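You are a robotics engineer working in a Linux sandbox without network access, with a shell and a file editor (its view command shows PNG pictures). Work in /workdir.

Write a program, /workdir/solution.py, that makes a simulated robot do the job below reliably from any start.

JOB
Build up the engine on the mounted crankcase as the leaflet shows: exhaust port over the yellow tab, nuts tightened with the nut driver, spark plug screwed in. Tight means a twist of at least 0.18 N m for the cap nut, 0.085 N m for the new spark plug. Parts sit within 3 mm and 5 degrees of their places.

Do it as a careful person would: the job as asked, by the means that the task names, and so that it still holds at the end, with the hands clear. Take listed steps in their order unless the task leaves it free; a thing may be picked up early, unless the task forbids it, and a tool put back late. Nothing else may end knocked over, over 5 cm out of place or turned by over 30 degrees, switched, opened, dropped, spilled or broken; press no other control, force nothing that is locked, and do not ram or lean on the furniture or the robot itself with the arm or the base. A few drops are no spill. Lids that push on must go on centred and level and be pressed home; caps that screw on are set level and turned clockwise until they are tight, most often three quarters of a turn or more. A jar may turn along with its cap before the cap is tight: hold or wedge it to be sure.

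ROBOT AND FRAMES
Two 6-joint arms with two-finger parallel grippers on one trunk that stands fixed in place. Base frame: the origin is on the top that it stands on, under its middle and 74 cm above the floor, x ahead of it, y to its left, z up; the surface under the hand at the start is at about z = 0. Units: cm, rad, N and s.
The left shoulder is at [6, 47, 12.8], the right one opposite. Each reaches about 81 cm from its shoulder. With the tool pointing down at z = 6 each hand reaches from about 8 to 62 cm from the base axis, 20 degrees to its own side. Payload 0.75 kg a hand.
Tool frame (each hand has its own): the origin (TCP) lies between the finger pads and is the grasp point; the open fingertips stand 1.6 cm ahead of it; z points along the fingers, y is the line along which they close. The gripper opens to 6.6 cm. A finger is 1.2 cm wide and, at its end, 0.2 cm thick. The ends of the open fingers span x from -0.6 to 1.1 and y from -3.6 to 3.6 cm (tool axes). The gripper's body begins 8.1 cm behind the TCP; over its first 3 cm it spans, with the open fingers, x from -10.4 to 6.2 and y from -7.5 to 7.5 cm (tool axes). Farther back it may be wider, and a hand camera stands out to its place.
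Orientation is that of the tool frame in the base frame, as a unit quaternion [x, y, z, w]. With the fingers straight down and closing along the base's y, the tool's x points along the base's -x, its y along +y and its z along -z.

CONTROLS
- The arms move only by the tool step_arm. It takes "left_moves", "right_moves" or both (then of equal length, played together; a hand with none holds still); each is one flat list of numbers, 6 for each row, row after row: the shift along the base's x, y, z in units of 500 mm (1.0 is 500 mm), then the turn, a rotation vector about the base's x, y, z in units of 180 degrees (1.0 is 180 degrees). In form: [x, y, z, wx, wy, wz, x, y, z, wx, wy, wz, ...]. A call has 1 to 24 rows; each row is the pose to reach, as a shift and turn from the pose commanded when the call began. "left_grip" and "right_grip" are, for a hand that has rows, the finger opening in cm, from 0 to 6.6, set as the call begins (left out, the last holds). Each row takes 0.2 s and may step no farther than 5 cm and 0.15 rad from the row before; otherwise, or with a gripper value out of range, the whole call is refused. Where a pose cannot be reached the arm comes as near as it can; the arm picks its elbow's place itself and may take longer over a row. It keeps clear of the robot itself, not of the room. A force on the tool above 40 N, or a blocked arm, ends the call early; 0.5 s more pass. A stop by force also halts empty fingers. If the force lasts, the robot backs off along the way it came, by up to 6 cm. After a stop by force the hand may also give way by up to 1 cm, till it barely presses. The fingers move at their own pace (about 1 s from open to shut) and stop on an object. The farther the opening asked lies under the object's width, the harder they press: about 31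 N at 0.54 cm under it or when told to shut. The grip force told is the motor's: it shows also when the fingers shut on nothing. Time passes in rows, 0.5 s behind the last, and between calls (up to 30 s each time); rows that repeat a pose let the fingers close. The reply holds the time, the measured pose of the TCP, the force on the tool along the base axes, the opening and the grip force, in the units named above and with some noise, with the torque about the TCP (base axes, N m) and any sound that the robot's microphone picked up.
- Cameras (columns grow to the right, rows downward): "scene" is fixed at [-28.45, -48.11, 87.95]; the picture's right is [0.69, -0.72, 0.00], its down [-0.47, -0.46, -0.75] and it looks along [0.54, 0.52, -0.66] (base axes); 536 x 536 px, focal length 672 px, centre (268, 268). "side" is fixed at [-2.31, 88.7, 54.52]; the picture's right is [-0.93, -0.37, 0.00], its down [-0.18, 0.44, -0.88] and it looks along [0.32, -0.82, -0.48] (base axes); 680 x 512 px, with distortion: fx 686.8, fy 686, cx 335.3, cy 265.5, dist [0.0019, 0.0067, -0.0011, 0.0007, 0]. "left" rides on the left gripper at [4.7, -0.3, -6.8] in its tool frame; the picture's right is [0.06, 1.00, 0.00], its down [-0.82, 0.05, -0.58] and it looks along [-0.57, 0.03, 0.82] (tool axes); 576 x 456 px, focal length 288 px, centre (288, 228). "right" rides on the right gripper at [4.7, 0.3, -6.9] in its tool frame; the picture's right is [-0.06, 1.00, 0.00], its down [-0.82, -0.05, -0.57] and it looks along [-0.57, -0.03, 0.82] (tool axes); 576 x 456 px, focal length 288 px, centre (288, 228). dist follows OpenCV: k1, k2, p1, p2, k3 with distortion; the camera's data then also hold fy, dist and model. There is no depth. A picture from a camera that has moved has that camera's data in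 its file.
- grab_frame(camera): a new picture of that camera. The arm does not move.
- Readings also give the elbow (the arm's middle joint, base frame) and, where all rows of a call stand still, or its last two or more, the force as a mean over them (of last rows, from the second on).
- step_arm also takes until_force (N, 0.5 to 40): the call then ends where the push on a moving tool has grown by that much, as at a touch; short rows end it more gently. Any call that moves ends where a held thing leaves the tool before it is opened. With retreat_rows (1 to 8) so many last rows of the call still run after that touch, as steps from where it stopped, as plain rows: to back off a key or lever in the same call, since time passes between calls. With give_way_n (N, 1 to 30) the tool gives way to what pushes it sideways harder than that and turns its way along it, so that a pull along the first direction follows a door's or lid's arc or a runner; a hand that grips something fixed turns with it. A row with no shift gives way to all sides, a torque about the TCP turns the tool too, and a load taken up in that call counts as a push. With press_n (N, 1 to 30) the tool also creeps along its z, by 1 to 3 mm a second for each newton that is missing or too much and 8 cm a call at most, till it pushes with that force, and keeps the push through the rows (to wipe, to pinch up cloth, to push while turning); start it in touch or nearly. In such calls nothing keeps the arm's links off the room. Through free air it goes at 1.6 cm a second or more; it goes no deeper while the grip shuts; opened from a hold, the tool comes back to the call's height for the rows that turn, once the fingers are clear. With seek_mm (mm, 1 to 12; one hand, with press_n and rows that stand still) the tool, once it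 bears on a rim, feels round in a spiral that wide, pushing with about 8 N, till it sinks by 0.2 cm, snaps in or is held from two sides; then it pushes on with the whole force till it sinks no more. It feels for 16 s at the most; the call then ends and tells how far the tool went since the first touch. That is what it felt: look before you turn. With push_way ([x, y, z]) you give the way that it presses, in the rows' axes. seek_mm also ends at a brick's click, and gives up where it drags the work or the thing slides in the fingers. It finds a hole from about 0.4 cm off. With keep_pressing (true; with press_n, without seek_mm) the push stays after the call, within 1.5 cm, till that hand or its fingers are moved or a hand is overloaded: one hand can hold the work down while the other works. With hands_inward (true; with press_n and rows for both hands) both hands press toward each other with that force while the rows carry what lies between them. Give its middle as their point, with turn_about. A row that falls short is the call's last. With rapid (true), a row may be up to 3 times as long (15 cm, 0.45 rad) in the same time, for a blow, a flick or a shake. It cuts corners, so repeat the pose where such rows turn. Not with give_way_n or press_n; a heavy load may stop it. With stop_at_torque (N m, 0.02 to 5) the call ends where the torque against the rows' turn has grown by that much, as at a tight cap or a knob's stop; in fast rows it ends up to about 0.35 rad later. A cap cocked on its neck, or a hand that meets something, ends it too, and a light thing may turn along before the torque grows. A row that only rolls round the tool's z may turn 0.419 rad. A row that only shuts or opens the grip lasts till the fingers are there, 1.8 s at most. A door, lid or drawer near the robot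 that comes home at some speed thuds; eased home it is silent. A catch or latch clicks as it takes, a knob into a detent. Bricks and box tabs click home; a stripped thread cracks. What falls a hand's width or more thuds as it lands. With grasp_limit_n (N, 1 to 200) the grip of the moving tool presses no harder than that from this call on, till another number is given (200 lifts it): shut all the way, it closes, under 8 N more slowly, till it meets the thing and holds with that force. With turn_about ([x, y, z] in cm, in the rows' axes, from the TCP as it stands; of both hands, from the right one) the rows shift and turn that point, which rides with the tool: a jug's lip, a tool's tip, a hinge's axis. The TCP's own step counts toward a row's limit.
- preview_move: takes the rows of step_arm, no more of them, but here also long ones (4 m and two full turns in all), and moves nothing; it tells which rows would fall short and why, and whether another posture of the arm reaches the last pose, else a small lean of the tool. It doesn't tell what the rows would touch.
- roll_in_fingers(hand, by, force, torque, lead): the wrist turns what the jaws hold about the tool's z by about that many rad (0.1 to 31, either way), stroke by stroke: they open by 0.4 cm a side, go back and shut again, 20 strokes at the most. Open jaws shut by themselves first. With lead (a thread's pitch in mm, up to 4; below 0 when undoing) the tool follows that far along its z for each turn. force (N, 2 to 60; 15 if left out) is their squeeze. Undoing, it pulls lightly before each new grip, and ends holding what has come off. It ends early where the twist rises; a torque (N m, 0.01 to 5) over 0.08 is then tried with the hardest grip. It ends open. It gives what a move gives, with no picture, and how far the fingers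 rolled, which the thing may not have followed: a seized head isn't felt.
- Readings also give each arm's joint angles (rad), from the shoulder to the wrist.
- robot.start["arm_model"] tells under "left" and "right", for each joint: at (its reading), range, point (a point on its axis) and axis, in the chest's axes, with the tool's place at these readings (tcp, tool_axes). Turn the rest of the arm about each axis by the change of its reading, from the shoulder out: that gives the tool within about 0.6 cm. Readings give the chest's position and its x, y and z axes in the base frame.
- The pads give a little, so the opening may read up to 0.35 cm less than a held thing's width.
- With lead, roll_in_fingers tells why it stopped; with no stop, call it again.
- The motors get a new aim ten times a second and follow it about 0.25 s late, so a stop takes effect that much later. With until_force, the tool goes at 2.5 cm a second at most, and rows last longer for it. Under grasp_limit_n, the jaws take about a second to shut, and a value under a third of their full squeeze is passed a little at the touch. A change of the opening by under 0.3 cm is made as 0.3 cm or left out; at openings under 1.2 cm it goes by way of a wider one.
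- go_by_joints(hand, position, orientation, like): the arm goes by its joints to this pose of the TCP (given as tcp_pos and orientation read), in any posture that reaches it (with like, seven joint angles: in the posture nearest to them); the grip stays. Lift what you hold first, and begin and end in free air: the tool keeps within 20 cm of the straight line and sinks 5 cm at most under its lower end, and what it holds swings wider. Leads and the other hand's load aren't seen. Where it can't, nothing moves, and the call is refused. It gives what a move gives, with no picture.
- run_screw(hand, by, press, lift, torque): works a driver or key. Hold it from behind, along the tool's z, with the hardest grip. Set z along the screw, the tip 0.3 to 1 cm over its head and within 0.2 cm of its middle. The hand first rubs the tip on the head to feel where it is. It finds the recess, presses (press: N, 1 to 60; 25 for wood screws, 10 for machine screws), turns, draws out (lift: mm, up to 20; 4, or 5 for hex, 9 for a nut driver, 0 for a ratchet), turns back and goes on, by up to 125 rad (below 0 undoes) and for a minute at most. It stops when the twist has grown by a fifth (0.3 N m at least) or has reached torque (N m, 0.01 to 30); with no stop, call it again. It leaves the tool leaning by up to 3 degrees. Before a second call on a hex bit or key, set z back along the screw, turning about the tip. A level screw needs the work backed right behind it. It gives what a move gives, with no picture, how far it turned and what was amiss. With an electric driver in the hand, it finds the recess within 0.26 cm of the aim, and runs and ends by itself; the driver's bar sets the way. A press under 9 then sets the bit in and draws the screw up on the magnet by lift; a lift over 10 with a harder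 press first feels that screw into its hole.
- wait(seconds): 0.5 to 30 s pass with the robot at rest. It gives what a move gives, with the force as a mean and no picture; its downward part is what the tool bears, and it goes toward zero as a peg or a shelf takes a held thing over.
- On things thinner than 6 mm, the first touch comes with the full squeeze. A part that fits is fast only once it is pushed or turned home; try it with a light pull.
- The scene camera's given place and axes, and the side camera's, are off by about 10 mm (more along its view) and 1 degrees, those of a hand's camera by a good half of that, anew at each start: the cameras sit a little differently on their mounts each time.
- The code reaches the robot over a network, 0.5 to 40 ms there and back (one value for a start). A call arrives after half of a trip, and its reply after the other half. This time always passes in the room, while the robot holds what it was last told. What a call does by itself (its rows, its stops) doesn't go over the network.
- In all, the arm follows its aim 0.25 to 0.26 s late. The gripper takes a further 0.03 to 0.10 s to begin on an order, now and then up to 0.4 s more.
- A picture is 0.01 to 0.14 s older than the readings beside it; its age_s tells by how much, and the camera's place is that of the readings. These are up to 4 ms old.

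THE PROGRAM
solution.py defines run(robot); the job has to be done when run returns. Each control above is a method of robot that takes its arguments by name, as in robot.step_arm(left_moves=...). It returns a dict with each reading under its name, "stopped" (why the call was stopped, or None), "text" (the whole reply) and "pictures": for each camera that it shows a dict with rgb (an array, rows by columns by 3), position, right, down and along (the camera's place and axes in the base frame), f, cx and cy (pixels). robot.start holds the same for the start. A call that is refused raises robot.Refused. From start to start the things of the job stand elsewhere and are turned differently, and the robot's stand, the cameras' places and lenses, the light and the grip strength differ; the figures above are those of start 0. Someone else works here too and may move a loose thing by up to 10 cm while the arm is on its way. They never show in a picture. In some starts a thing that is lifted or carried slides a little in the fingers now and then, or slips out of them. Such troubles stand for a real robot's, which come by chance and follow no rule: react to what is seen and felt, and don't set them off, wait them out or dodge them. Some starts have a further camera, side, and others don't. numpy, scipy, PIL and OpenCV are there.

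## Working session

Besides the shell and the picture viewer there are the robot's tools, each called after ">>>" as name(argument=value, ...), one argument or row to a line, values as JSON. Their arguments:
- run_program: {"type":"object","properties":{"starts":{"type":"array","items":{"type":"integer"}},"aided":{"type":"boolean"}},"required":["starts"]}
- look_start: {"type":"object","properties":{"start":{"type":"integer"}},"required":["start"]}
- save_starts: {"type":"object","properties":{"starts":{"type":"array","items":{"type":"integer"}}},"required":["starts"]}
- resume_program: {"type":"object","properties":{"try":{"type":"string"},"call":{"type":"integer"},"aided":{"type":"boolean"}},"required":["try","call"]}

Start 0 reads:
time: 0.0
left_tcp_pos: [28.99, 30.26, 29.45]
left_orientation: [-0.001, 1.0, 0.002, -0.003]
left_wrist_force: [1.3, -0.4, 0.0]
left_moment: [0.0, -0.03, -0.03]
left_width: 6.59
left_finger_force: 0.0
left_joint angles: [0.63, -0.222, 0.0, 1.59, 0.0, 1.782, 0.63]
left_elbow: [5.31, 47.5, 43.41]
right_tcp_pos: [30.03, -46.96, 32.59]
right_orientation: [-0.001, 1.0, 0.001, -0.003]
right_wrist_force: [0.3, -0.4, -0.3]
right_moment: [0.04, 0.04, -0.02]
right_width: 6.59
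right_finger_force: 0.0
right_joint angles: [0.0, -0.337, 0.0, 1.585, 0.002, 1.901, -0.002]
right_elbow: [1.71, -46.99, 43.11]
chest position: [0.01, 0.01, 12.79]
chest axes: [[1.0, 0.0, 0.0], [0.0, 1.0, 0.0], [0.0, 0.0, 1.0]]
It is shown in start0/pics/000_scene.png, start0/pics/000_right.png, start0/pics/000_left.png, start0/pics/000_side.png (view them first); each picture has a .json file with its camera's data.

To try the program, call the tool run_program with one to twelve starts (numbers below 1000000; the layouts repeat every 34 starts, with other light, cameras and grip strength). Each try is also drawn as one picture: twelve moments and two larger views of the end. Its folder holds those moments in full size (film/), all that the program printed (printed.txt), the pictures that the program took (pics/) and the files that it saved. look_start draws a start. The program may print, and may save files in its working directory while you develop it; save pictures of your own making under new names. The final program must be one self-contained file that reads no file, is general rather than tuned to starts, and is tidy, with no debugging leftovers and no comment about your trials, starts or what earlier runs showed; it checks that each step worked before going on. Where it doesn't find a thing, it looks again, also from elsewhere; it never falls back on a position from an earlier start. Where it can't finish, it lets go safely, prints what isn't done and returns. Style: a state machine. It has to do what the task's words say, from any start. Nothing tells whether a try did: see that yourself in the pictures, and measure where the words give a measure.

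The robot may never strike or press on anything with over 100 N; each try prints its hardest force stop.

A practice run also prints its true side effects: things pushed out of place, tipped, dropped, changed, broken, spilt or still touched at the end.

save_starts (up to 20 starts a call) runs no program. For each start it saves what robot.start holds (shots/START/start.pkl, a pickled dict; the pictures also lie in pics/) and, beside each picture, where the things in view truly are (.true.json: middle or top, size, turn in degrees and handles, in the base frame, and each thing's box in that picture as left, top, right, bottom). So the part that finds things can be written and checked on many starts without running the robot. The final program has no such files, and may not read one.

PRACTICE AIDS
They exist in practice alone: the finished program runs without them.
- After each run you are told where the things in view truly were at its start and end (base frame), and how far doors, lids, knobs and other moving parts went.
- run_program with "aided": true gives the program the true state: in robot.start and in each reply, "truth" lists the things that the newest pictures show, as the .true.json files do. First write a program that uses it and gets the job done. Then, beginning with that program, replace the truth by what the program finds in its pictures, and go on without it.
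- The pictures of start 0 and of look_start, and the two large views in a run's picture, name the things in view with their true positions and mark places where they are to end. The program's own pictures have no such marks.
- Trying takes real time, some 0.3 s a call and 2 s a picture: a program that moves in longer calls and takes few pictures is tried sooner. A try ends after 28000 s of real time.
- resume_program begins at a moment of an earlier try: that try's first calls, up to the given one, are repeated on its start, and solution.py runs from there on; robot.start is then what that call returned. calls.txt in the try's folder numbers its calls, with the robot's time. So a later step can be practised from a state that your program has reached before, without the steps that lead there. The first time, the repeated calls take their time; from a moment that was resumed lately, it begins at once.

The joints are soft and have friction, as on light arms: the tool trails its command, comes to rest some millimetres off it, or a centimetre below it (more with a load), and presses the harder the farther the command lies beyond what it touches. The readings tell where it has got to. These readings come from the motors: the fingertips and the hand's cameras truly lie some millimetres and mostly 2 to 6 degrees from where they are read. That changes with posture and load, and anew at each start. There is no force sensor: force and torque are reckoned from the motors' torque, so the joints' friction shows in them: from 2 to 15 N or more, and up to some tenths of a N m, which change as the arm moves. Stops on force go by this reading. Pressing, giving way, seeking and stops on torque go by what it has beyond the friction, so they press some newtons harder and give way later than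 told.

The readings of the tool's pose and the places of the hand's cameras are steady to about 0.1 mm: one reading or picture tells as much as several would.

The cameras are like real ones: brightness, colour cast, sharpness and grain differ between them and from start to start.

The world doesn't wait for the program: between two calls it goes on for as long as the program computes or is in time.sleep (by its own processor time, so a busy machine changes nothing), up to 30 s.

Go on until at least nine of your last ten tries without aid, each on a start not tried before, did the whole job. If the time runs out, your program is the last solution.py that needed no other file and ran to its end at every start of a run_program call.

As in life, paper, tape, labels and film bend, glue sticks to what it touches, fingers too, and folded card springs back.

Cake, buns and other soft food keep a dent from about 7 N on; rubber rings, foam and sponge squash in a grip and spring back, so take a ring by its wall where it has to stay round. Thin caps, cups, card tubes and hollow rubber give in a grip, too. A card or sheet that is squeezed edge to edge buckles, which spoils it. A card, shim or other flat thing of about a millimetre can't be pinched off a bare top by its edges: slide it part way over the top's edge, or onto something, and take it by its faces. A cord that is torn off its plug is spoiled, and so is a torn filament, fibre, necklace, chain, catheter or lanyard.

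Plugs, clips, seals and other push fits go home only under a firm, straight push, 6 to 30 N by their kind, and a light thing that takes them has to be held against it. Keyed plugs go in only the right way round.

```bash
cd /workdir; ls -laR . | head -100; nproc; free -g; python3 -c "import sys; print(sys.version)"; pip list 2>/dev/null
```

```text
.:
total 16
drwxr-xr-x  4 agent agent 4096 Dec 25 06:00 .
drwxr-xr-x 22 root  root  4096 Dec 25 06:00 ..
drwxr-xr-x  2 agent agent 4096 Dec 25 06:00 pics
drwxr-xr-x  3 agent agent 4096 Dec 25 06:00 start0

./pics:
total 8
drwxr-xr-x 2 agent agent 4096 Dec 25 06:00 .
drwxr-xr-x 4 agent agent 4096 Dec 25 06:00 ..

./start0:
total 12
drwxr-xr-x 3 agent agent 4096 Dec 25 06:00 .
drwxr-xr-x 4 agent agent 4096 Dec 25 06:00 ..
drwxr-xr-x 2 agent agent 4096 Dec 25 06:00 pics

./start0/pics:
total 1652
drwxr-xr-x 2 agent agent   4096 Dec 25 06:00 .
drwxr-xr-x 3 agent agent   4096 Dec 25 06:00 ..
-rw-r--r-- 1 agent agent    195 Jan  1  1970 000_left.json
-rw-r--r-- 1 agent agent 362026 Jan  1  1970 000_left.png
-rw-r--r-- 1 agent agent    196 Jan  1  1970 000_right.json
-rw-r--r-- 1 agent agent 360616 Jan  1  1970 000_right.png
-rw-r--r-- 1 agent agent    197 Jan  1  1970 000_scene.json
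-rw-r--r-- 1 agent agent 434935 Jan  1  1970 000_scene.png
-rw-r--r-- 1 agent agent    272 Jan  1  1970 000_side.json
-rw-r--r-- 1 agent agent 498345 Jan  1  1970 000_side.png
2
               total        used        free      shared  buff/cache   available
Mem:               3           0           3           0           0           3
Swap:              0           0           0
3.13.15 (main, Aug  5 2026, 12:25:43) [GCC 15.3.0]
```

View /workdir/start0/pics/000_scene.png

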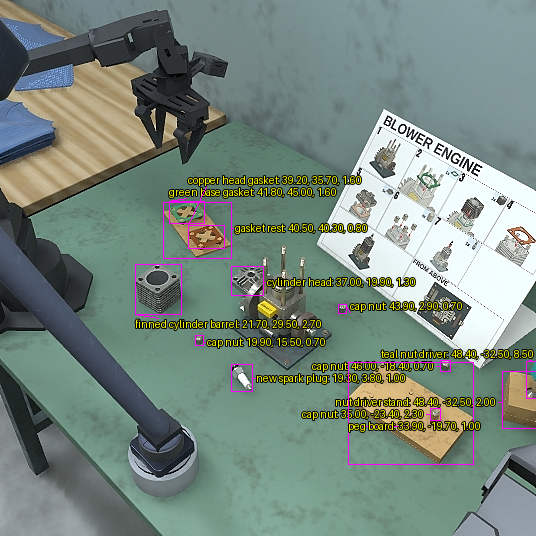

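View /workdir/start0/pics/000_right.png

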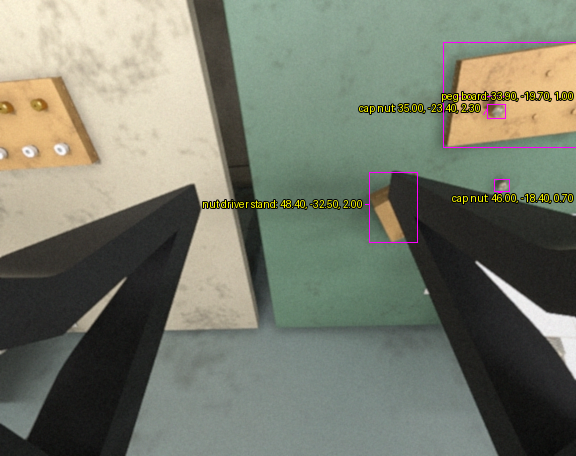

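View /workdir/start0/pics/000_left.png

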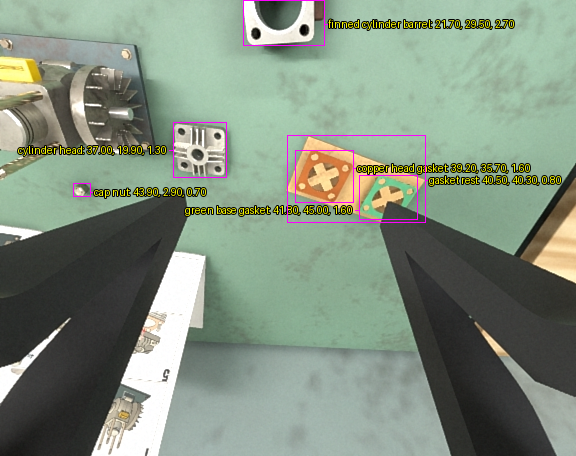

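View /workdir/start0/pics/000_side.png

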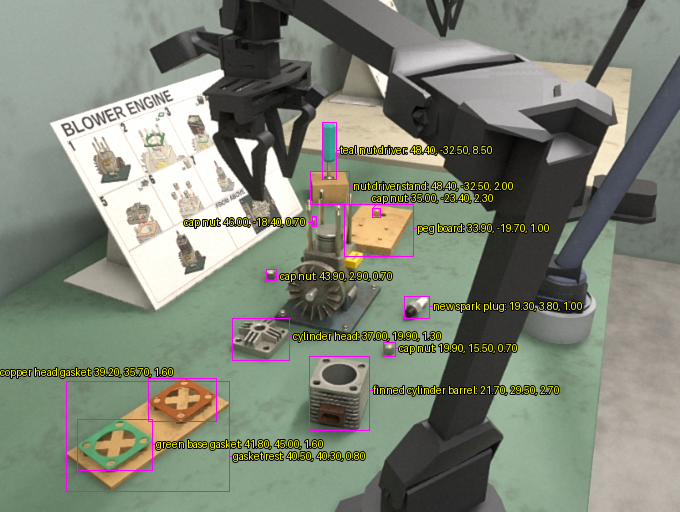

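>>> save_starts(
  starts=[0,1,2,3,4,5,6,7,8,9,10,11,12,13,14,15,16,17,18,19],
)

```text
shots/0: start.pkl, pics/000_scene.true.json, pics/000_right.true.json, pics/000_left.true.json, pics/000_side.true.json
shots/1: start.pkl, pics/000_scene.true.json, pics/000_right.true.json, pics/000_left.true.json, pics/000_side.true.json
shots/2: start.pkl, pics/000_scene.true.json, pics/000_right.true.json, pics/000_left.true.json, pics/000_side.true.json
shots/3: start.pkl, pics/000_scene.true.json, pics/000_right.true.json, pics/000_left.true.json, pics/000_side.true.json
shots/4: start.pkl, pics/000_scene.true.json, pics/000_right.true.json, pics/000_left.true.json, pics/000_side.true.json
shots/5: start.pkl, pics/000_scene.true.json, pics/000_right.true.json, pics/000_left.true.json, pics/000_side.true.json
shots/6: start.pkl, pics/000_scene.true.json, pics/000_right.true.json, pics/000_left.true.json, pics/000_side.true.json
shots/7: start.pkl, pics/000_scene.true.json, pics/000_right.true.json, pics/000_left.true.json, pics/000_side.true.json
shots/8: start.pkl, pics/000_scene.true.json, pics/000_right.true.json, pics/000_left.true.json, pics/000_side.true.json
shots/9: start.pkl, pics/000_scene.true.json, pics/000_right.true.json, pics/000_left.true.json, pics/000_side.true.json
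shots/10: start.pkl, pics/000_scene.true.json, pics/000_right.true.json, pics/000_left.true.json, pics/000_side.true.json
shots/11: start.pkl, pics/000_scene.true.json, pics/000_right.true.json, pics/000_left.true.json, pics/000_side.true.json
shots/12: start.pkl, pics/000_scene.true.json, pics/000_right.true.json, pics/000_left.true.json, pics/000_side.true.json
shots/13: start.pkl, pics/000_scene.true.json, pics/000_right.true.json, pics/000_left.true.json, pics/000_side.true.json
shots/14: start.pkl, pics/000_scene.true.json, pics/000_right.true.json, pics/000_left.true.json, pics/000_side.true.json
shots/15: start.pkl, pics/000_scene.true.json, pics/000_right.true.json, pics/000_left.true.json, pics/000_side.true.json
shots/16: start.pkl, pics/000_scene.true.json, pics/000_right.true.json, pics/000_left.true.json, pics/000_side.true.json
shots/17: start.pkl, pics/000_scene.true.json, pics/000_right.true.json, pics/000_left.true.json, pics/000_side.true.json
shots/18: start.pkl, pics/000_scene.true.json, pics/000_right.true.json, pics/000_left.true.json, pics/000_side.true.json
shots/19: start.pkl, pics/000_scene.true.json, pics/000_right.true.json, pics/000_left.true.json, pics/000_side.true.json
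```

>>> save_starts(
  starts=[20,21,22,23,24,25,26,27,28,29,30,31,32,33],
)

```text
shots/20: start.pkl, pics/000_scene.true.json, pics/000_right.true.json, pics/000_left.true.json, pics/000_side.true.json
shots/21: start.pkl, pics/000_scene.true.json, pics/000_right.true.json, pics/000_left.true.json, pics/000_side.true.json
shots/22: start.pkl, pics/000_scene.true.json, pics/000_right.true.json, pics/000_left.true.json, pics/000_side.true.json
shots/23: start.pkl, pics/000_scene.true.json, pics/000_right.true.json, pics/000_left.true.json, pics/000_side.true.json
shots/24: start.pkl, pics/000_scene.true.json, pics/000_right.true.json, pics/000_left.true.json, pics/000_side.true.json
shots/25: start.pkl, pics/000_scene.true.json, pics/000_right.true.json, pics/000_left.true.json, pics/000_side.true.json
shots/26: start.pkl, pics/000_scene.true.json, pics/000_right.true.json, pics/000_left.true.json, pics/000_side.true.json
shots/27: start.pkl, pics/000_scene.true.json, pics/000_right.true.json, pics/000_left.true.json, pics/000_side.true.json
shots/28: start.pkl, pics/000_scene.true.json, pics/000_right.true.json, pics/000_left.true.json, pics/000_side.true.json
shots/29: start.pkl, pics/000_scene.true.json, pics/000_right.true.json, pics/000_left.true.json, pics/000_side.true.json
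shots/30: start.pkl, pics/000_scene.true.json, pics/000_right.true.json, pics/000_left.true.json, pics/000_side.true.json
shots/31: start.pkl, pics/000_scene.true.json, pics/000_right.true.json, pics/000_left.true.json, pics/000_side.true.json
shots/32: start.pkl, pics/000_scene.true.json, pics/000_right.true.json, pics/000_left.true.json, pics/000_side.true.json
shots/33: start.pkl, pics/000_scene.true.json, pics/000_right.true.json, pics/000_left.true.json, pics/000_side.true.json
```

```bash
cd /workdir; ls -R shots/0; python3 - <<'E'
import pickle, json, pprint
s=pickle.load(open('shots/0/start.pkl','rb'))
for k,v in s.items():
    if k=='pictures':
        for c,p in v.items():
            print(c,{a:(b.shape if hasattr(b,'shape') and a=='rgb' else b) for a,b in p.items()})
    else:
        print(k, v)
for c in ['scene','side','left','right']:
    print(c); print(open(f'shots/0/pics/000_{c}.true.json').read())
E
```

```text
shots/0:
pics
start.pkl

shots/0/pics:
000_left.json
000_left.png
000_left.true.json
000_right.json
000_right.png
000_right.true.json
000_scene.json
000_scene.png
000_scene.true.json
000_side.json
000_side.png
000_side.true.json
stopped None
text time: 0.0
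left_tcp_pos: [28.99, 30.26, 29.45]
left_orientation: [-0.001, 1.0, 0.002, -0.003]
left_wrist_force: [1.3, -0.4, 0.0]
left_moment: [0.0, -0.03, -0.03]
left_width: 6.59
left_finger_force: 0.0
left_joint angles: [0.63, -0.222, 0.0, 1.59, 0.0, 1.782, 0.63]
left_elbow: [5.31, 47.5, 43.41]
right_tcp_pos: [30.03, -46.96, 32.59]
right_orientation: [-0.001, 1.0, 0.001, -0.003]
right_wrist_force: [0.3, -0.4, -0.3]
right_moment: [0.04, 0.04, -0.02]
right_width: 6.59
right_finger_force: 0.0
right_joint angles: [0.0, -0.337, 0.0, 1.585, 0.002, 1.901, -0.002]
right_elbow: [1.71, -46.99, 43.11]
chest position: [0.01, 0.01, 12.79]
chest axes: [[1.0, 0.0, 0.0], [0.0, 1.0, 0.0], [0.0, 0.0, 1.0]]
time 0.0
left_tcp_pos [28.99, 30.26, 29.45]
left_orientation [-0.001, 1.0, 0.002, -0.003]
left_wrist_force [1.3, -0.4, 0.0]
left_moment [0.0, -0.03, -0.03]
left_width 6.59
left_finger_force 0.0
left_joint angles [0.63, -0.222, 0.0, 1.59, 0.0, 1.782, 0.63]
left_elbow [5.31, 47.5, 43.41]
right_tcp_pos [30.03, -46.96, 32.59]
right_orientation [-0.001, 1.0, 0.001, -0.003]
right_wrist_force [0.3, -0.4, -0.3]
right_moment [0.04, 0.04, -0.02]
right_width 6.59
right_finger_force 0.0
right_joint angles [0.0, -0.337, 0.0, 1.585, 0.002, 1.901, -0.002]
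right_elbow [1.71, -46.99, 43.11]
chest position [0.01, 0.01, 12.79]
chest axes [[1.0, 0.0, 0.0], [0.0, 1.0, 0.0], [0.0, 0.0, 1.0]]
scene {'position': array([-28.45, -48.11,  87.95]), 'right': array([ 0.6949, -0.7192,  0.    ]), 'down': array([-0.4744, -0.4584, -0.7516]), 'along': array([ 0.5405,  0.5222, -0.6597]), 'f': 672.1, 'cx': 268.0, 'cy': 268.0, 'age_s': 0.097, 'rgb': (536, 536, 3)}
right {'position': array([ 25.53, -46.63,  39.48]), 'right': array([0.0545, 0.9986, 0.0017]), 'down': array([ 0.8206, -0.0457,  0.5698]), 'along': array([ 0.569 , -0.0297, -0.8219]), 'f': 288.0, 'cx': 288.0, 'cy': 228.0, 'age_s': 0.031, 'rgb': (456, 576, 3)}
left {'position': array([24.46, 29.84, 36.41]), 'right': array([-0.0641,  0.9979,  0.0053]), 'down': array([0.8188, 0.0495, 0.5719]), 'along': array([ 0.5705,  0.0409, -0.8203]), 'f': 288.0, 'cx': 288.0, 'cy': 228.0, 'age_s': 0.032, 'rgb': (456, 576, 3)}
side {'position': array([-2.31, 88.7 , 54.52]), 'right': array([-0.9295, -0.3688,  0.    ]), 'down': array([-0.1757,  0.443 , -0.8791]), 'along': array([ 0.3242, -0.8172, -0.4766]), 'f': 686.8, 'cx': 335.3, 'cy': 265.5, 'fy': 686.0, 'dist': array([ 0.0019,  0.0067, -0.0011,  0.0007,  0.    ]), 'model': 'radial', 'age_s': 0.096, 'rgb': (512, 680, 3)}
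arm_model {'left': {'at': [0.62937, -0.22235, 0.0, 1.58999, 0.0, 1.78111, 0.62989], 'range': [[-3.05433, 3.05433], [-1.81514, 1.22173], [0.0, 0.0], [0.03491, 3.10669], [-3.05433, 3.05433], [-1.8326, 2.19911], [-3.05433, 3.05433]], 'point': [[6.0, 47.0, -4.8], [6.0, 47.0, 0.0], [6.0, 47.0, 0.0], [5.35, 47.48, 30.58], [21.18, 35.95, 34.61], [29.1, 30.18, 36.63], [29.04, 30.22, 26.16]], 'axis': [[0.0, 0.0, -1.0], [0.5886, 0.8084, 0.0], [0.0, 0.0, 0.0], [0.5886, 0.8084, 0.0], [-0.7918, 0.5765, -0.2018], [0.5886, 0.8084, -0.0001], [0.0058, -0.0042, 1.0]], 'slides': [False, False, False, False, False, False, False], 'tcp': [28.99, 30.26, 16.66], 'tool_axes': [[-1.0, -0.0013, 0.005], [-0.0013, 1.0, 0.0042], [-0.005, 0.0042, -1.0]]}, 'right': {'at': [0.00035, -0.33598, 0.0, 1.58493, 0.0014, 1.90101, -0.00244], 'range': [[-3.05433, 3.05433], [-1.81514, 1.22173], [0.0, 0.0], [0.03491, 3.10669], [-3.05433, 3.05433], [-1.8326, 2.19911], [-3.05433, 3.05433]], 'point': [[6.0, -47.0, -4.8], [6.0, -47.0, 0.0], [6.0, -47.0, 0.0], [1.73, -47.0, 30.29], [20.7, -46.99, 36.61], [30.19, -46.99, 39.78], [30.1, -46.98, 29.3]], 'axis': [[0.0, 0.0, 1.0], [-0.0004, 1.0, 0.0], [0.0, 0.0, 0.0], [-0.0004, 1.0, 0.0], [0.9487, 0.0004, 0.3163], [-0.0008, 1.0, 0.0013], [-0.0084, 0.0013, -1.0]], 'slides': [False, False, False, False, False, False, False], 'tcp': [30.03, -46.96, 19.8], 'tool_axes': [[-1.0, -0.0025, 0.0076], [-0.0025, 1.0, 0.0013], [-0.0076, 0.0013, -1.0]]}}
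scene
{"time_s": 0.0, "things": [{"name": "green base gasket", "centre": [41.8, 45.0, 1.6], "size": [5.9, 5.9, 0.2], "yaw": -106.0, "tilt": 0, "foot_top_z": [1.5, 1.7], "box": [169, 201, 204, 223]}, {"name": "finned cylinder barrel", "centre": [21.7, 29.5, 2.7], "size": [6.0, 7.1, 5.4], "yaw": -172.0, "tilt": 0, "foot_top_z": [0.0, 5.4], "box": [135, 264, 181, 314]}, {"name": "copper head gasket", "centre": [39.2, 35.7, 1.6], "size": [5.9, 5.9, 0.2], "yaw": -106.0, "tilt": 0, "foot_top_z": [1.5, 1.7], "box": [188, 225, 224, 248]}, {"name": "cylinder head", "centre": [37.0, 19.9, 1.3], "size": [6.0, 6.0, 2.6], "yaw": -3.0, "tilt": 0, "foot_top_z": [0.0, 2.6], "box": [231, 266, 263, 295]}, {"name": "cap nut", "centre": [19.9, 15.5, 0.7], "size": [1.5, 1.3, 1.5], "yaw": -175.0, "tilt": 0, "foot_top_z": [0.0, 1.5], "box": [195, 335, 203, 345]}, {"name": "cap nut", "centre": [43.9, 2.9, 0.7], "size": [1.5, 1.3, 1.5], "yaw": 83.0, "tilt": 0, "foot_top_z": [0.0, 1.5], "box": [338, 304, 346, 313]}, {"name": "cap nut", "centre": [46.0, -18.4, 0.7], "size": [1.5, 1.3, 1.5], "yaw": -121.0, "tilt": 0, "foot_top_z": [0.0, 1.5], "box": [440, 360, 450, 371]}, {"name": "cap nut", "centre": [35.0, -23.4, 2.3], "size": [1.5, 1.3, 1.5], "yaw": 154.0, "tilt": 0, "foot_top_z": [1.6, 3.1], "box": [430, 408, 440, 420]}, {"name": "new spark plug", "centre": [19.3, 3.8, 1.0], "size": [2.2, 1.9, 5.8], "yaw": -14.0, "tilt": 90, "foot_top_z": [0.0, 1.9], "box": [231, 364, 252, 391]}, {"name": "teal nut driver", "centre": [48.4, -32.5, 8.5], "size": [3.0, 2.6, 13.8], "yaw": -63.0, "tilt": 0, "foot_top_z": [1.6, 15.4], "box": [526, 361, 536, 398]}, {"name": "gasket rest", "centre": [40.5, 40.3, 0.8], "size": [17.0, 8.0, 1.5], "yaw": -106.0, "tilt": 0, "foot_top_z": [0.0, 1.5], "box": [163, 202, 231,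 258]}, {"name": "nut driver stand", "centre": [48.4, -32.5, 2.0], "size": [7.2, 7.2, 4.0], "yaw": -63.0, "tilt": 0, "foot_top_z": [0.0, 4.0], "box": [502, 371, 536, 428]}, {"name": "peg board", "centre": [33.9, -19.7, 1.0], "size": [17.0, 10.0, 2.0], "yaw": -86.0, "tilt": 0, "foot_top_z": [0.0, 2.0], "box": [348, 362, 473, 464]}]}
side
{"time_s": 0.0, "things": [{"name": "green base gasket", "centre": [41.8, 45.0, 1.6], "size": [5.9, 5.9, 0.2], "yaw": -106.0, "tilt": 0, "foot_top_z": [1.5, 1.7], "box": [77, 419, 152, 470]}, {"name": "finned cylinder barrel", "centre": [21.7, 29.5, 2.7], "size": [6.0, 7.1, 5.4], "yaw": -172.0, "tilt": 0, "foot_top_z": [0.0, 5.4], "box": [309, 356, 369, 430]}, {"name": "copper head gasket", "centre": [39.2, 35.7, 1.6], "size": [5.9, 5.9, 0.2], "yaw": -106.0, "tilt": 0, "foot_top_z": [1.5, 1.7], "box": [148, 378, 216, 421]}, {"name": "cylinder head", "centre": [37.0, 19.9, 1.3], "size": [6.0, 6.0, 2.6], "yaw": -3.0, "tilt": 0, "foot_top_z": [0.0, 2.6], "box": [232, 318, 289, 360]}, {"name": "cap nut", "centre": [19.9, 15.5, 0.7], "size": [1.5, 1.3, 1.5], "yaw": -175.0, "tilt": 0, "foot_top_z": [0.0, 1.5], "box": [383, 342, 395, 356]}, {"name": "cap nut", "centre": [43.9, 2.9, 0.7], "size": [1.5, 1.3, 1.5], "yaw": 83.0, "tilt": 0, "foot_top_z": [0.0, 1.5], "box": [266, 269, 276, 280]}, {"name": "cap nut", "centre": [46.0, -18.4, 0.7], "size": [1.5, 1.3, 1.5], "yaw": -121.0, "tilt": 0, "foot_top_z": [0.0, 1.5], "box": [312, 216, 316, 226]}, {"name": "cap nut", "centre": [35.0, -23.4, 2.3], "size": [1.5, 1.3, 1.5], "yaw": 154.0, "tilt": 0, "foot_top_z": [1.6, 3.1], "box": [372, 208, 380, 217]}, {"name": "new spark plug", "centre": [19.3, 3.8, 1.0], "size": [2.2, 1.9, 5.8], "yaw": -14.0, "tilt": 90, "foot_top_z": [0.0, 1.9], "box": [404, 296,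 429, 318]}, {"name": "teal nut driver", "centre": [48.4, -32.5, 8.5], "size": [3.0, 2.6, 13.8], "yaw": -63.0, "tilt": 0, "foot_top_z": [1.6, 15.4], "box": [322, 122, 336, 179]}, {"name": "gasket rest", "centre": [40.5, 40.3, 0.8], "size": [17.0, 8.0, 1.5], "yaw": -106.0, "tilt": 0, "foot_top_z": [0.0, 1.5], "box": [66, 381, 229, 491]}, {"name": "nut driver stand", "centre": [48.4, -32.5, 2.0], "size": [7.2, 7.2, 4.0], "yaw": -63.0, "tilt": 0, "foot_top_z": [0.0, 4.0], "box": [310, 171, 349, 204]}, {"name": "peg board", "centre": [33.9, -19.7, 1.0], "size": [17.0, 10.0, 2.0], "yaw": -86.0, "tilt": 0, "foot_top_z": [0.0, 2.0], "box": [344, 204, 413, 256]}]}
left
{"time_s": 0.0, "things": [{"name": "green base gasket", "centre": [41.8, 45.0, 1.6], "size": [5.9, 5.9, 0.2], "yaw": -106.0, "tilt": 0, "foot_top_z": [1.5, 1.7], "box": [359, 175, 417, 219]}, {"name": "finned cylinder barrel", "centre": [21.7, 29.5, 2.7], "size": [6.0, 7.1, 5.4], "yaw": -172.0, "tilt": 0, "foot_top_z": [0.0, 5.4], "box": [243, 0, 324, 45]}, {"name": "copper head gasket", "centre": [39.2, 35.7, 1.6], "size": [5.9, 5.9, 0.2], "yaw": -106.0, "tilt": 0, "foot_top_z": [1.5, 1.7], "box": [295, 150, 353, 202]}, {"name": "cylinder head", "centre": [37.0, 19.9, 1.3], "size": [6.0, 6.0, 2.6], "yaw": -3.0, "tilt": 0, "foot_top_z": [0.0, 2.6], "box": [173, 122, 226, 177]}, {"name": "cap nut", "centre": [19.9, 15.5, 0.7], "size": [1.5, 1.3, 1.5], "yaw": -175.0, "tilt": 0, "foot_top_z": [0.0, 1.5]}, {"name": "cap nut", "centre": [43.9, 2.9, 0.7], "size": [1.5, 1.3, 1.5], "yaw": 83.0, "tilt": 0, "foot_top_z": [0.0, 1.5], "box": [73, 183, 90, 196]}, {"name": "cap nut", "centre": [46.0, -18.4, 0.7], "size": [1.5, 1.3, 1.5], "yaw": -121.0, "tilt": 0, "foot_top_z": [0.0, 1.5]}, {"name": "cap nut", "centre": [35.0,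 -23.4, 2.3], "size": [1.5, 1.3, 1.5], "yaw": 154.0, "tilt": 0, "foot_top_z": [1.6, 3.1]}, {"name": "new spark plug", "centre": [19.3, 3.8, 1.0], "size": [2.2, 1.9, 5.8], "yaw": -14.0, "tilt": 90, "foot_top_z": [0.0, 1.9]}, {"name": "teal nut driver", "centre": [48.4, -32.5, 8.5], "size": [3.0, 2.6, 13.8], "yaw": -63.0, "tilt": 0, "foot_top_z": [1.6, 15.4]}, {"name": "gasket rest", "centre": [40.5, 40.3, 0.8], "size": [17.0, 8.0, 1.5], "yaw": -106.0, "tilt": 0, "foot_top_z": [0.0, 1.5], "box": [287, 135, 425, 222]}, {"name": "nut driver stand", "centre": [48.4, -32.5, 2.0], "size": [7.2, 7.2, 4.0], "yaw": -63.0, "tilt": 0, "foot_top_z": [0.0, 4.0]}, {"name": "peg board", "centre": [33.9, -19.7, 1.0], "size": [17.0, 10.0, 2.0], "yaw": -86.0, "tilt": 0, "foot_top_z": [0.0, 2.0]}]}
right
{"time_s": 0.0, "things": [{"name": "green base gasket", "centre": [41.8, 45.0, 1.6], "size": [5.9, 5.9, 0.2], "yaw": -106.0, "tilt": 0, "foot_top_z": [1.5, 1.7]}, {"name": "finned cylinder barrel", "centre": [21.7, 29.5, 2.7], "size": [6.0, 7.1, 5.4], "yaw": -172.0, "tilt": 0, "foot_top_z": [0.0, 5.4]}, {"name": "copper head gasket", "centre": [39.2, 35.7, 1.6], "size": [5.9, 5.9, 0.2], "yaw": -106.0, "tilt": 0, "foot_top_z": [1.5, 1.7]}, {"name": "cylinder head", "centre": [37.0, 19.9, 1.3], "size": [6.0, 6.0, 2.6], "yaw": -3.0, "tilt": 0, "foot_top_z": [0.0, 2.6]}, {"name": "cap nut", "centre": [19.9, 15.5, 0.7], "size": [1.5, 1.3, 1.5], "yaw": -175.0, "tilt": 0, "foot_top_z": [0.0, 1.5]}, {"name": "cap nut", "centre": [43.9, 2.9, 0.7], "size": [1.5, 1.3, 1.5], "yaw": 83.0, "tilt": 0, "foot_top_z": [0.0, 1.5]}, {"name": "cap nut", "centre": [46.0, -18.4, 0.7], "size": [1.5, 1.3, 1.5], "yaw": -121.0, "tilt": 0, "foot_top_z": [0.0, 1.5], "box": [494, 179, 509, 191]}, {"name": "cap nut", "centre":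 [35.0, -23.4, 2.3], "size": [1.5, 1.3, 1.5], "yaw": 154.0, "tilt": 0, "foot_top_z": [1.6, 3.1], "box": [487, 104, 505, 118]}, {"name": "new spark plug", "centre": [19.3, 3.8, 1.0], "size": [2.2, 1.9, 5.8], "yaw": -14.0, "tilt": 90, "foot_top_z": [0.0, 1.9]}, {"name": "teal nut driver", "centre": [48.4, -32.5, 8.5], "size": [3.0, 2.6, 13.8], "yaw": -63.0, "tilt": 0, "foot_top_z": [1.6, 15.4]}, {"name": "gasket rest", "centre": [40.5, 40.3, 0.8], "size": [17.0, 8.0, 1.5], "yaw": -106.0, "tilt": 0, "foot_top_z": [0.0, 1.5]}, {"name": "nut driver stand", "centre": [48.4, -32.5, 2.0], "size": [7.2, 7.2, 4.0], "yaw": -63.0, "tilt": 0, "foot_top_z": [0.0, 4.0], "box": [369, 172, 417, 242]}, {"name": "peg board", "centre": [33.9, -19.7, 1.0], "size": [17.0, 10.0, 2.0], "yaw": -86.0, "tilt": 0, "foot_top_z": [0.0, 2.0], "box": [443, 42, 576, 147]}]}
```

```bash
cd /workdir; mkdir -p view; python3 - <<'E'
import pickle, json, numpy as np, cv2
from PIL import Image
ims=[]
for i in range(34):
    s=pickle.load(open(f'shots/{i}/start.pkl','rb'))
    P=s['pictures']
    print(i, list(P), P['scene']['rgb'].shape, P['scene']['position'], P['scene']['f'], P['left']['f'], P['left']['rgb'].shape, s['left_tcp_pos'], s['right_tcp_pos'], s['chest position'], P['side']['position'] if 'side' in P else None)
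    im=cv2.resize(P['scene']['rgb'],(500,500))
    cv2.putText(im,str(i),(5,25),0,0.9,(255,0,0),2)
    ims.append(im)
ims+= [np.zeros_like(ims[0])]*2
for k in range(3):
    g=np.vstack([np.hstack(ims[k*12+r*4:k*12+r*4+4]) for r in range(3)])
    Image.fromarray(g).save(f'view/scenes{k}.png')
s=pickle.load(open(f'shots/0/start.pkl','rb'))
im=s['pictures']['scene']['rgb'][90:380,300:536]
Image.fromarray(cv2.resize(im,None,fx=4,fy=4,interpolation=cv2.INTER_CUBIC)).save('view/leaf.png')
E
```

```text
0 ['scene', 'right', 'left', 'side'] (536, 536, 3) [-28.45 -48.11  87.95] 672.1 288.0 (456, 576, 3) [28.99, 30.26, 29.45] [30.03, -46.96, 32.59] [0.01, 0.01, 12.79] [-2.31 88.7  54.52]
1 ['scene', 'right', 'left', 'side'] (536, 536, 3) [ 31.69 -74.71  69.04] 555.3 288.0 (456, 576, 3) [31.1, 17.06, 29.37] [28.03, -7.39, 29.2] [0.01, 0.0, 12.79] [-33.04 -57.43  51.17]
2 ['scene', 'right', 'left', 'side'] (536, 536, 3) [-39.78 -97.94 136.98] 736.3 288.0 (456, 576, 3) [28.09, 7.31, 29.23] [31.35, -16.49, 29.35] [-0.01, -0.01, 12.79] [ -77.43 -119.6    71.1 ]
3 ['scene', 'right', 'left', 'side'] (536, 536, 3) [ 65.8  -77.3   98.59] 736.3 288.0 (456, 576, 3) [26.94, 10.87, 29.31] [26.76, -11.26, 29.34] [0.01, 0.02, 12.81] [  6.39 -70.94  45.94]
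4 ['scene', 'right', 'left', 'side'] (536, 536, 3) [  6.98  -9.29 107.62] 663.9 288.0 (456, 576, 3) [29.06, 20.21, 29.43] [28.35, -6.15, 29.25] [0.01, 0.0, 12.8] [-42.35 -62.67  35.12]
5 ['scene', 'right', 'left', 'side'] (536, 536, 3) [-26.56 -47.77  78.64] 736.3 288.0 (456, 576, 3) [31.0, 17.22, 29.32] [26.1, -12.66, 32.57] [-0.0, -0.0, 12.78] [16.72 88.25 35.41]
6 ['scene', 'right', 'left', 'side'] (536, 536, 3) [ 49.79 -64.6   66.06] 637.7 288.0 (456, 576, 3) [26.55, 11.72, 29.27] [28.2, -7.04, 29.24] [0.0, 0.02, 12.8] [-32.16  61.91  52.66]
7 ['scene', 'right', 'left', 'side'] (536, 536, 3) [ -8.37 -57.19  86.91] 703.1 288.0 (456, 576, 3) [28.03, 21.71, 31.42] [30.09, -47.01, 32.65] [0.01, 0.01, 12.8] [15.14 86.58 48.12]
8 ['scene', 'right', 'left', 'side'] (536, 536, 3) [-13.15  45.01  84.2 ] 618.0 288.0 (456, 576, 3) [29.98, 18.93, 29.32] [28.54, -5.46, 29.22] [-0.01, 0.01, 12.82] [51.86 71.35 45.67]
9 ['scene', 'right', 'left', 'side'] (536, 536, 3) [-17.08 -37.67  78.07] 637.5 288.0 (456, 576, 3) [29.01, 20.45, 31.47] [27.85, -7.96, 29.2] [0.0, 0.01, 12.81] [33.66 83.5  47.64]
10 ['scene', 'right', 'left', 'side'] (536, 536, 3) [ 20.98  16.74 105.19] 674.8 288.0 (456, 576, 3) [26.38, 12.07, 29.25] [26.53, -11.8, 29.31] [0.02, -0.02, 12.79] [ 20.02 -86.84  52.73]
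11 ['scene', 'right', 'left', 'side'] (536, 536, 3) [-58.42 -80.38 140.19] 736.3 288.0 (456, 576, 3) [28.33, 6.52, 29.19] [32.17, -26.85, 29.45] [-0.0, -0.01, 12.81] [ -0.88 -85.42  51.56]
12 ['scene', 'right', 'left', 'side'] (536, 536, 3) [ 57.3  -65.03 115.52] 736.3 288.0 (456, 576, 3) [28.33, 6.47, 29.17] [26.82, -11.02, 29.23] [-0.01, 0.0, 12.8] [-33.36 -60.45  46.01]
13 ['scene', 'right', 'left', 'side'] (536, 536, 3) [-14.57  83.28 115.71] 736.3 288.0 (456, 576, 3) [30.02, 47.01, 32.64] [29.75, -29.46, 32.85] [-0.01, 0.0, 12.79] [-39.18 -51.82  59.31]
14 ['scene', 'right', 'left', 'side'] (536, 536, 3) [ -4.23  -6.48 104.94] 487.2 288.0 (456, 576, 3) [28.99, 20.45, 29.4] [27.88, -8.01, 29.25] [-0.0, -0.01, 12.82] [ 8.12 90.45 44.1 ]
15 ['scene', 'right', 'left', 'side'] (536, 536, 3) [-32.4  -46.67  55.4 ] 629.9 288.0 (456, 576, 3) [27.0, 10.63, 29.32] [30.73, -17.65, 29.35] [0.0, 0.01, 12.79] [ 49.59 -72.19  55.25]
16 ['scene', 'right', 'left', 'side'] (536, 536, 3) [-11.95 -43.18  90.91] 622.2 288.0 (456, 576, 3) [28.0, 7.76, 29.2] [29.26, -19.97, 29.44] [0.0, -0.02, 12.81] [26.26 82.05 38.41]
17 ['scene', 'right', 'left', 'side'] (536, 536, 3) [ 46.17 -67.39  72.45] 588.6 288.0 (456, 576, 3) [27.41, 9.71, 29.29] [31.09, -17.05, 29.36] [0.01, -0.01, 12.81] [   6.74 -114.86   55.42]
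18 ['scene', 'right', 'left', 'side'] (536, 536, 3) [-1.09 60.47 88.88] 623.3 288.0 (456, 576, 3) [30.04, 47.05, 32.56] [30.62, -17.79, 32.01] [0.02, 0.0, 12.8] [ 56.13 -79.68  57.1 ]
19 ['scene', 'right', 'left', 'side'] (536, 536, 3) [ -28.26 -105.17  137.37] 736.3 288.0 (456, 576, 3) [28.43, 6.09, 29.16] [28.39, -21.12, 29.4] [0.01, -0.03, 12.81] [ 14.59 -86.43  54.03]
20 ['scene', 'right', 'left', 'side'] (536, 536, 3) [ -3.36 -51.1   98.78] 734.5 288.0 (456, 576, 3) [30.79, 28.44, 29.44] [30.03, -46.98, 32.61] [-0.01, -0.01, 12.8] [-45.09  58.42  59.31]
21 ['scene', 'right', 'left', 'side'] (536, 536, 3) [-20.68 -45.97  81.26] 651.2 288.0 (456, 576, 3) [28.21, 21.55, 29.4] [28.53, -5.47, 29.17] [0.0, -0.02, 12.8] [-33.6   62.84  50.52]
22 ['scene', 'right', 'left', 'side'] (536, 536, 3) [-27.25 -54.31  76.47] 736.3 288.0 (456, 576, 3) [27.89, 8.08, 29.26] [31.42, -16.4, 29.35] [0.01, 0.01, 12.8] [-40.81  48.72  55.35]
23 ['scene', 'right', 'left', 'side'] (536, 536, 3) [ 24.46 -85.69  51.02] 736.3 288.0 (456, 576, 3) [28.04, 7.6, 29.25] [31.75, -15.87, 29.34] [0.01, -0.0, 12.8] [-35.42 -58.71  51.22]
24 ['scene', 'right', 'left', 'side'] (536, 536, 3) [ 61.01 -55.46  81.83] 503.6 288.0 (456, 576, 3) [31.35, 16.54, 29.34] [27.93, -7.81, 29.28] [0.02, -0.0, 12.79] [ 10.62 -77.56  54.96]
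25 ['scene', 'right', 'left', 'side'] (536, 536, 3) [ 57.68 -60.34  66.45] 599.5 288.0 (456, 576, 3) [29.43, 19.81, 29.43] [28.3, -6.55, 29.25] [-0.0, -0.0, 12.8] [13.32 83.54 54.11]
26 ['scene', 'right', 'left', 'side'] (536, 536, 3) [-24.69 100.51 131.62] 736.3 288.0 (456, 576, 3) [28.53, 5.38, 29.21] [31.44, -16.31, 29.29] [0.0, 0.0, 12.8] [ 26.72 -83.09  46.38]
27 ['scene', 'right', 'left', 'side'] (536, 536, 3) [-13.   -40.33  91.78] 640.3 288.0 (456, 576, 3) [29.95, 19.02, 32.93] [29.32, -41.11, 32.6] [-0.01, 0.01, 12.81] [42.48 79.56 34.44]
28 ['scene', 'right', 'left', 'side'] (536, 536, 3) [-27.2  -51.31  68.34] 640.1 288.0 (456, 576, 3) [27.93, 7.94, 29.26] [28.21, -21.47, 29.37] [-0.01, 0.0, 12.79] [ 52.29 -76.5   45.47]
29 ['scene', 'right', 'left', 'side'] (536, 536, 3) [-19.17 -36.38  65.51] 589.4 288.0 (456, 576, 3) [29.21, 20.11, 29.38] [28.0, -7.66, 29.2] [0.01, 0.01, 12.8] [ 23.83 -66.45  34.99]
30 ['scene', 'right', 'left', 'side'] (536, 536, 3) [ 44.34 -79.05  70.61] 522.3 288.0 (456, 576, 3) [28.4, 6.18, 29.26] [29.6, -19.49, 29.43] [0.02, -0.01, 12.81] [-36.56 -66.82  58.93]
31 ['scene', 'right', 'left', 'side'] (536, 536, 3) [-25.59 -51.24  94.28] 686.8 288.0 (456, 576, 3) [35.79, 45.57, 29.44] [30.07, -47.01, 32.69] [0.01, -0.01, 12.81] [ 35.51 -91.79  40.5 ]
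32 ['scene', 'right', 'left', 'side'] (536, 536, 3) [ 41.91 -56.71  73.77] 669.1 288.0 (456, 576, 3) [27.67, 8.82, 29.26] [26.56, -11.63, 29.29] [-0.03, -0.0, 12.78] [-33.44 -91.58  52.85]
33 ['scene', 'right', 'left', 'side'] (536, 536, 3) [-30.27 -40.56  70.51] 616.1 288.0 (456, 576, 3) [27.85, 8.17, 29.31] [30.87, -17.42, 29.35] [0.01, 0.01, 12.79] [ 8.3  85.59 53.24]
```

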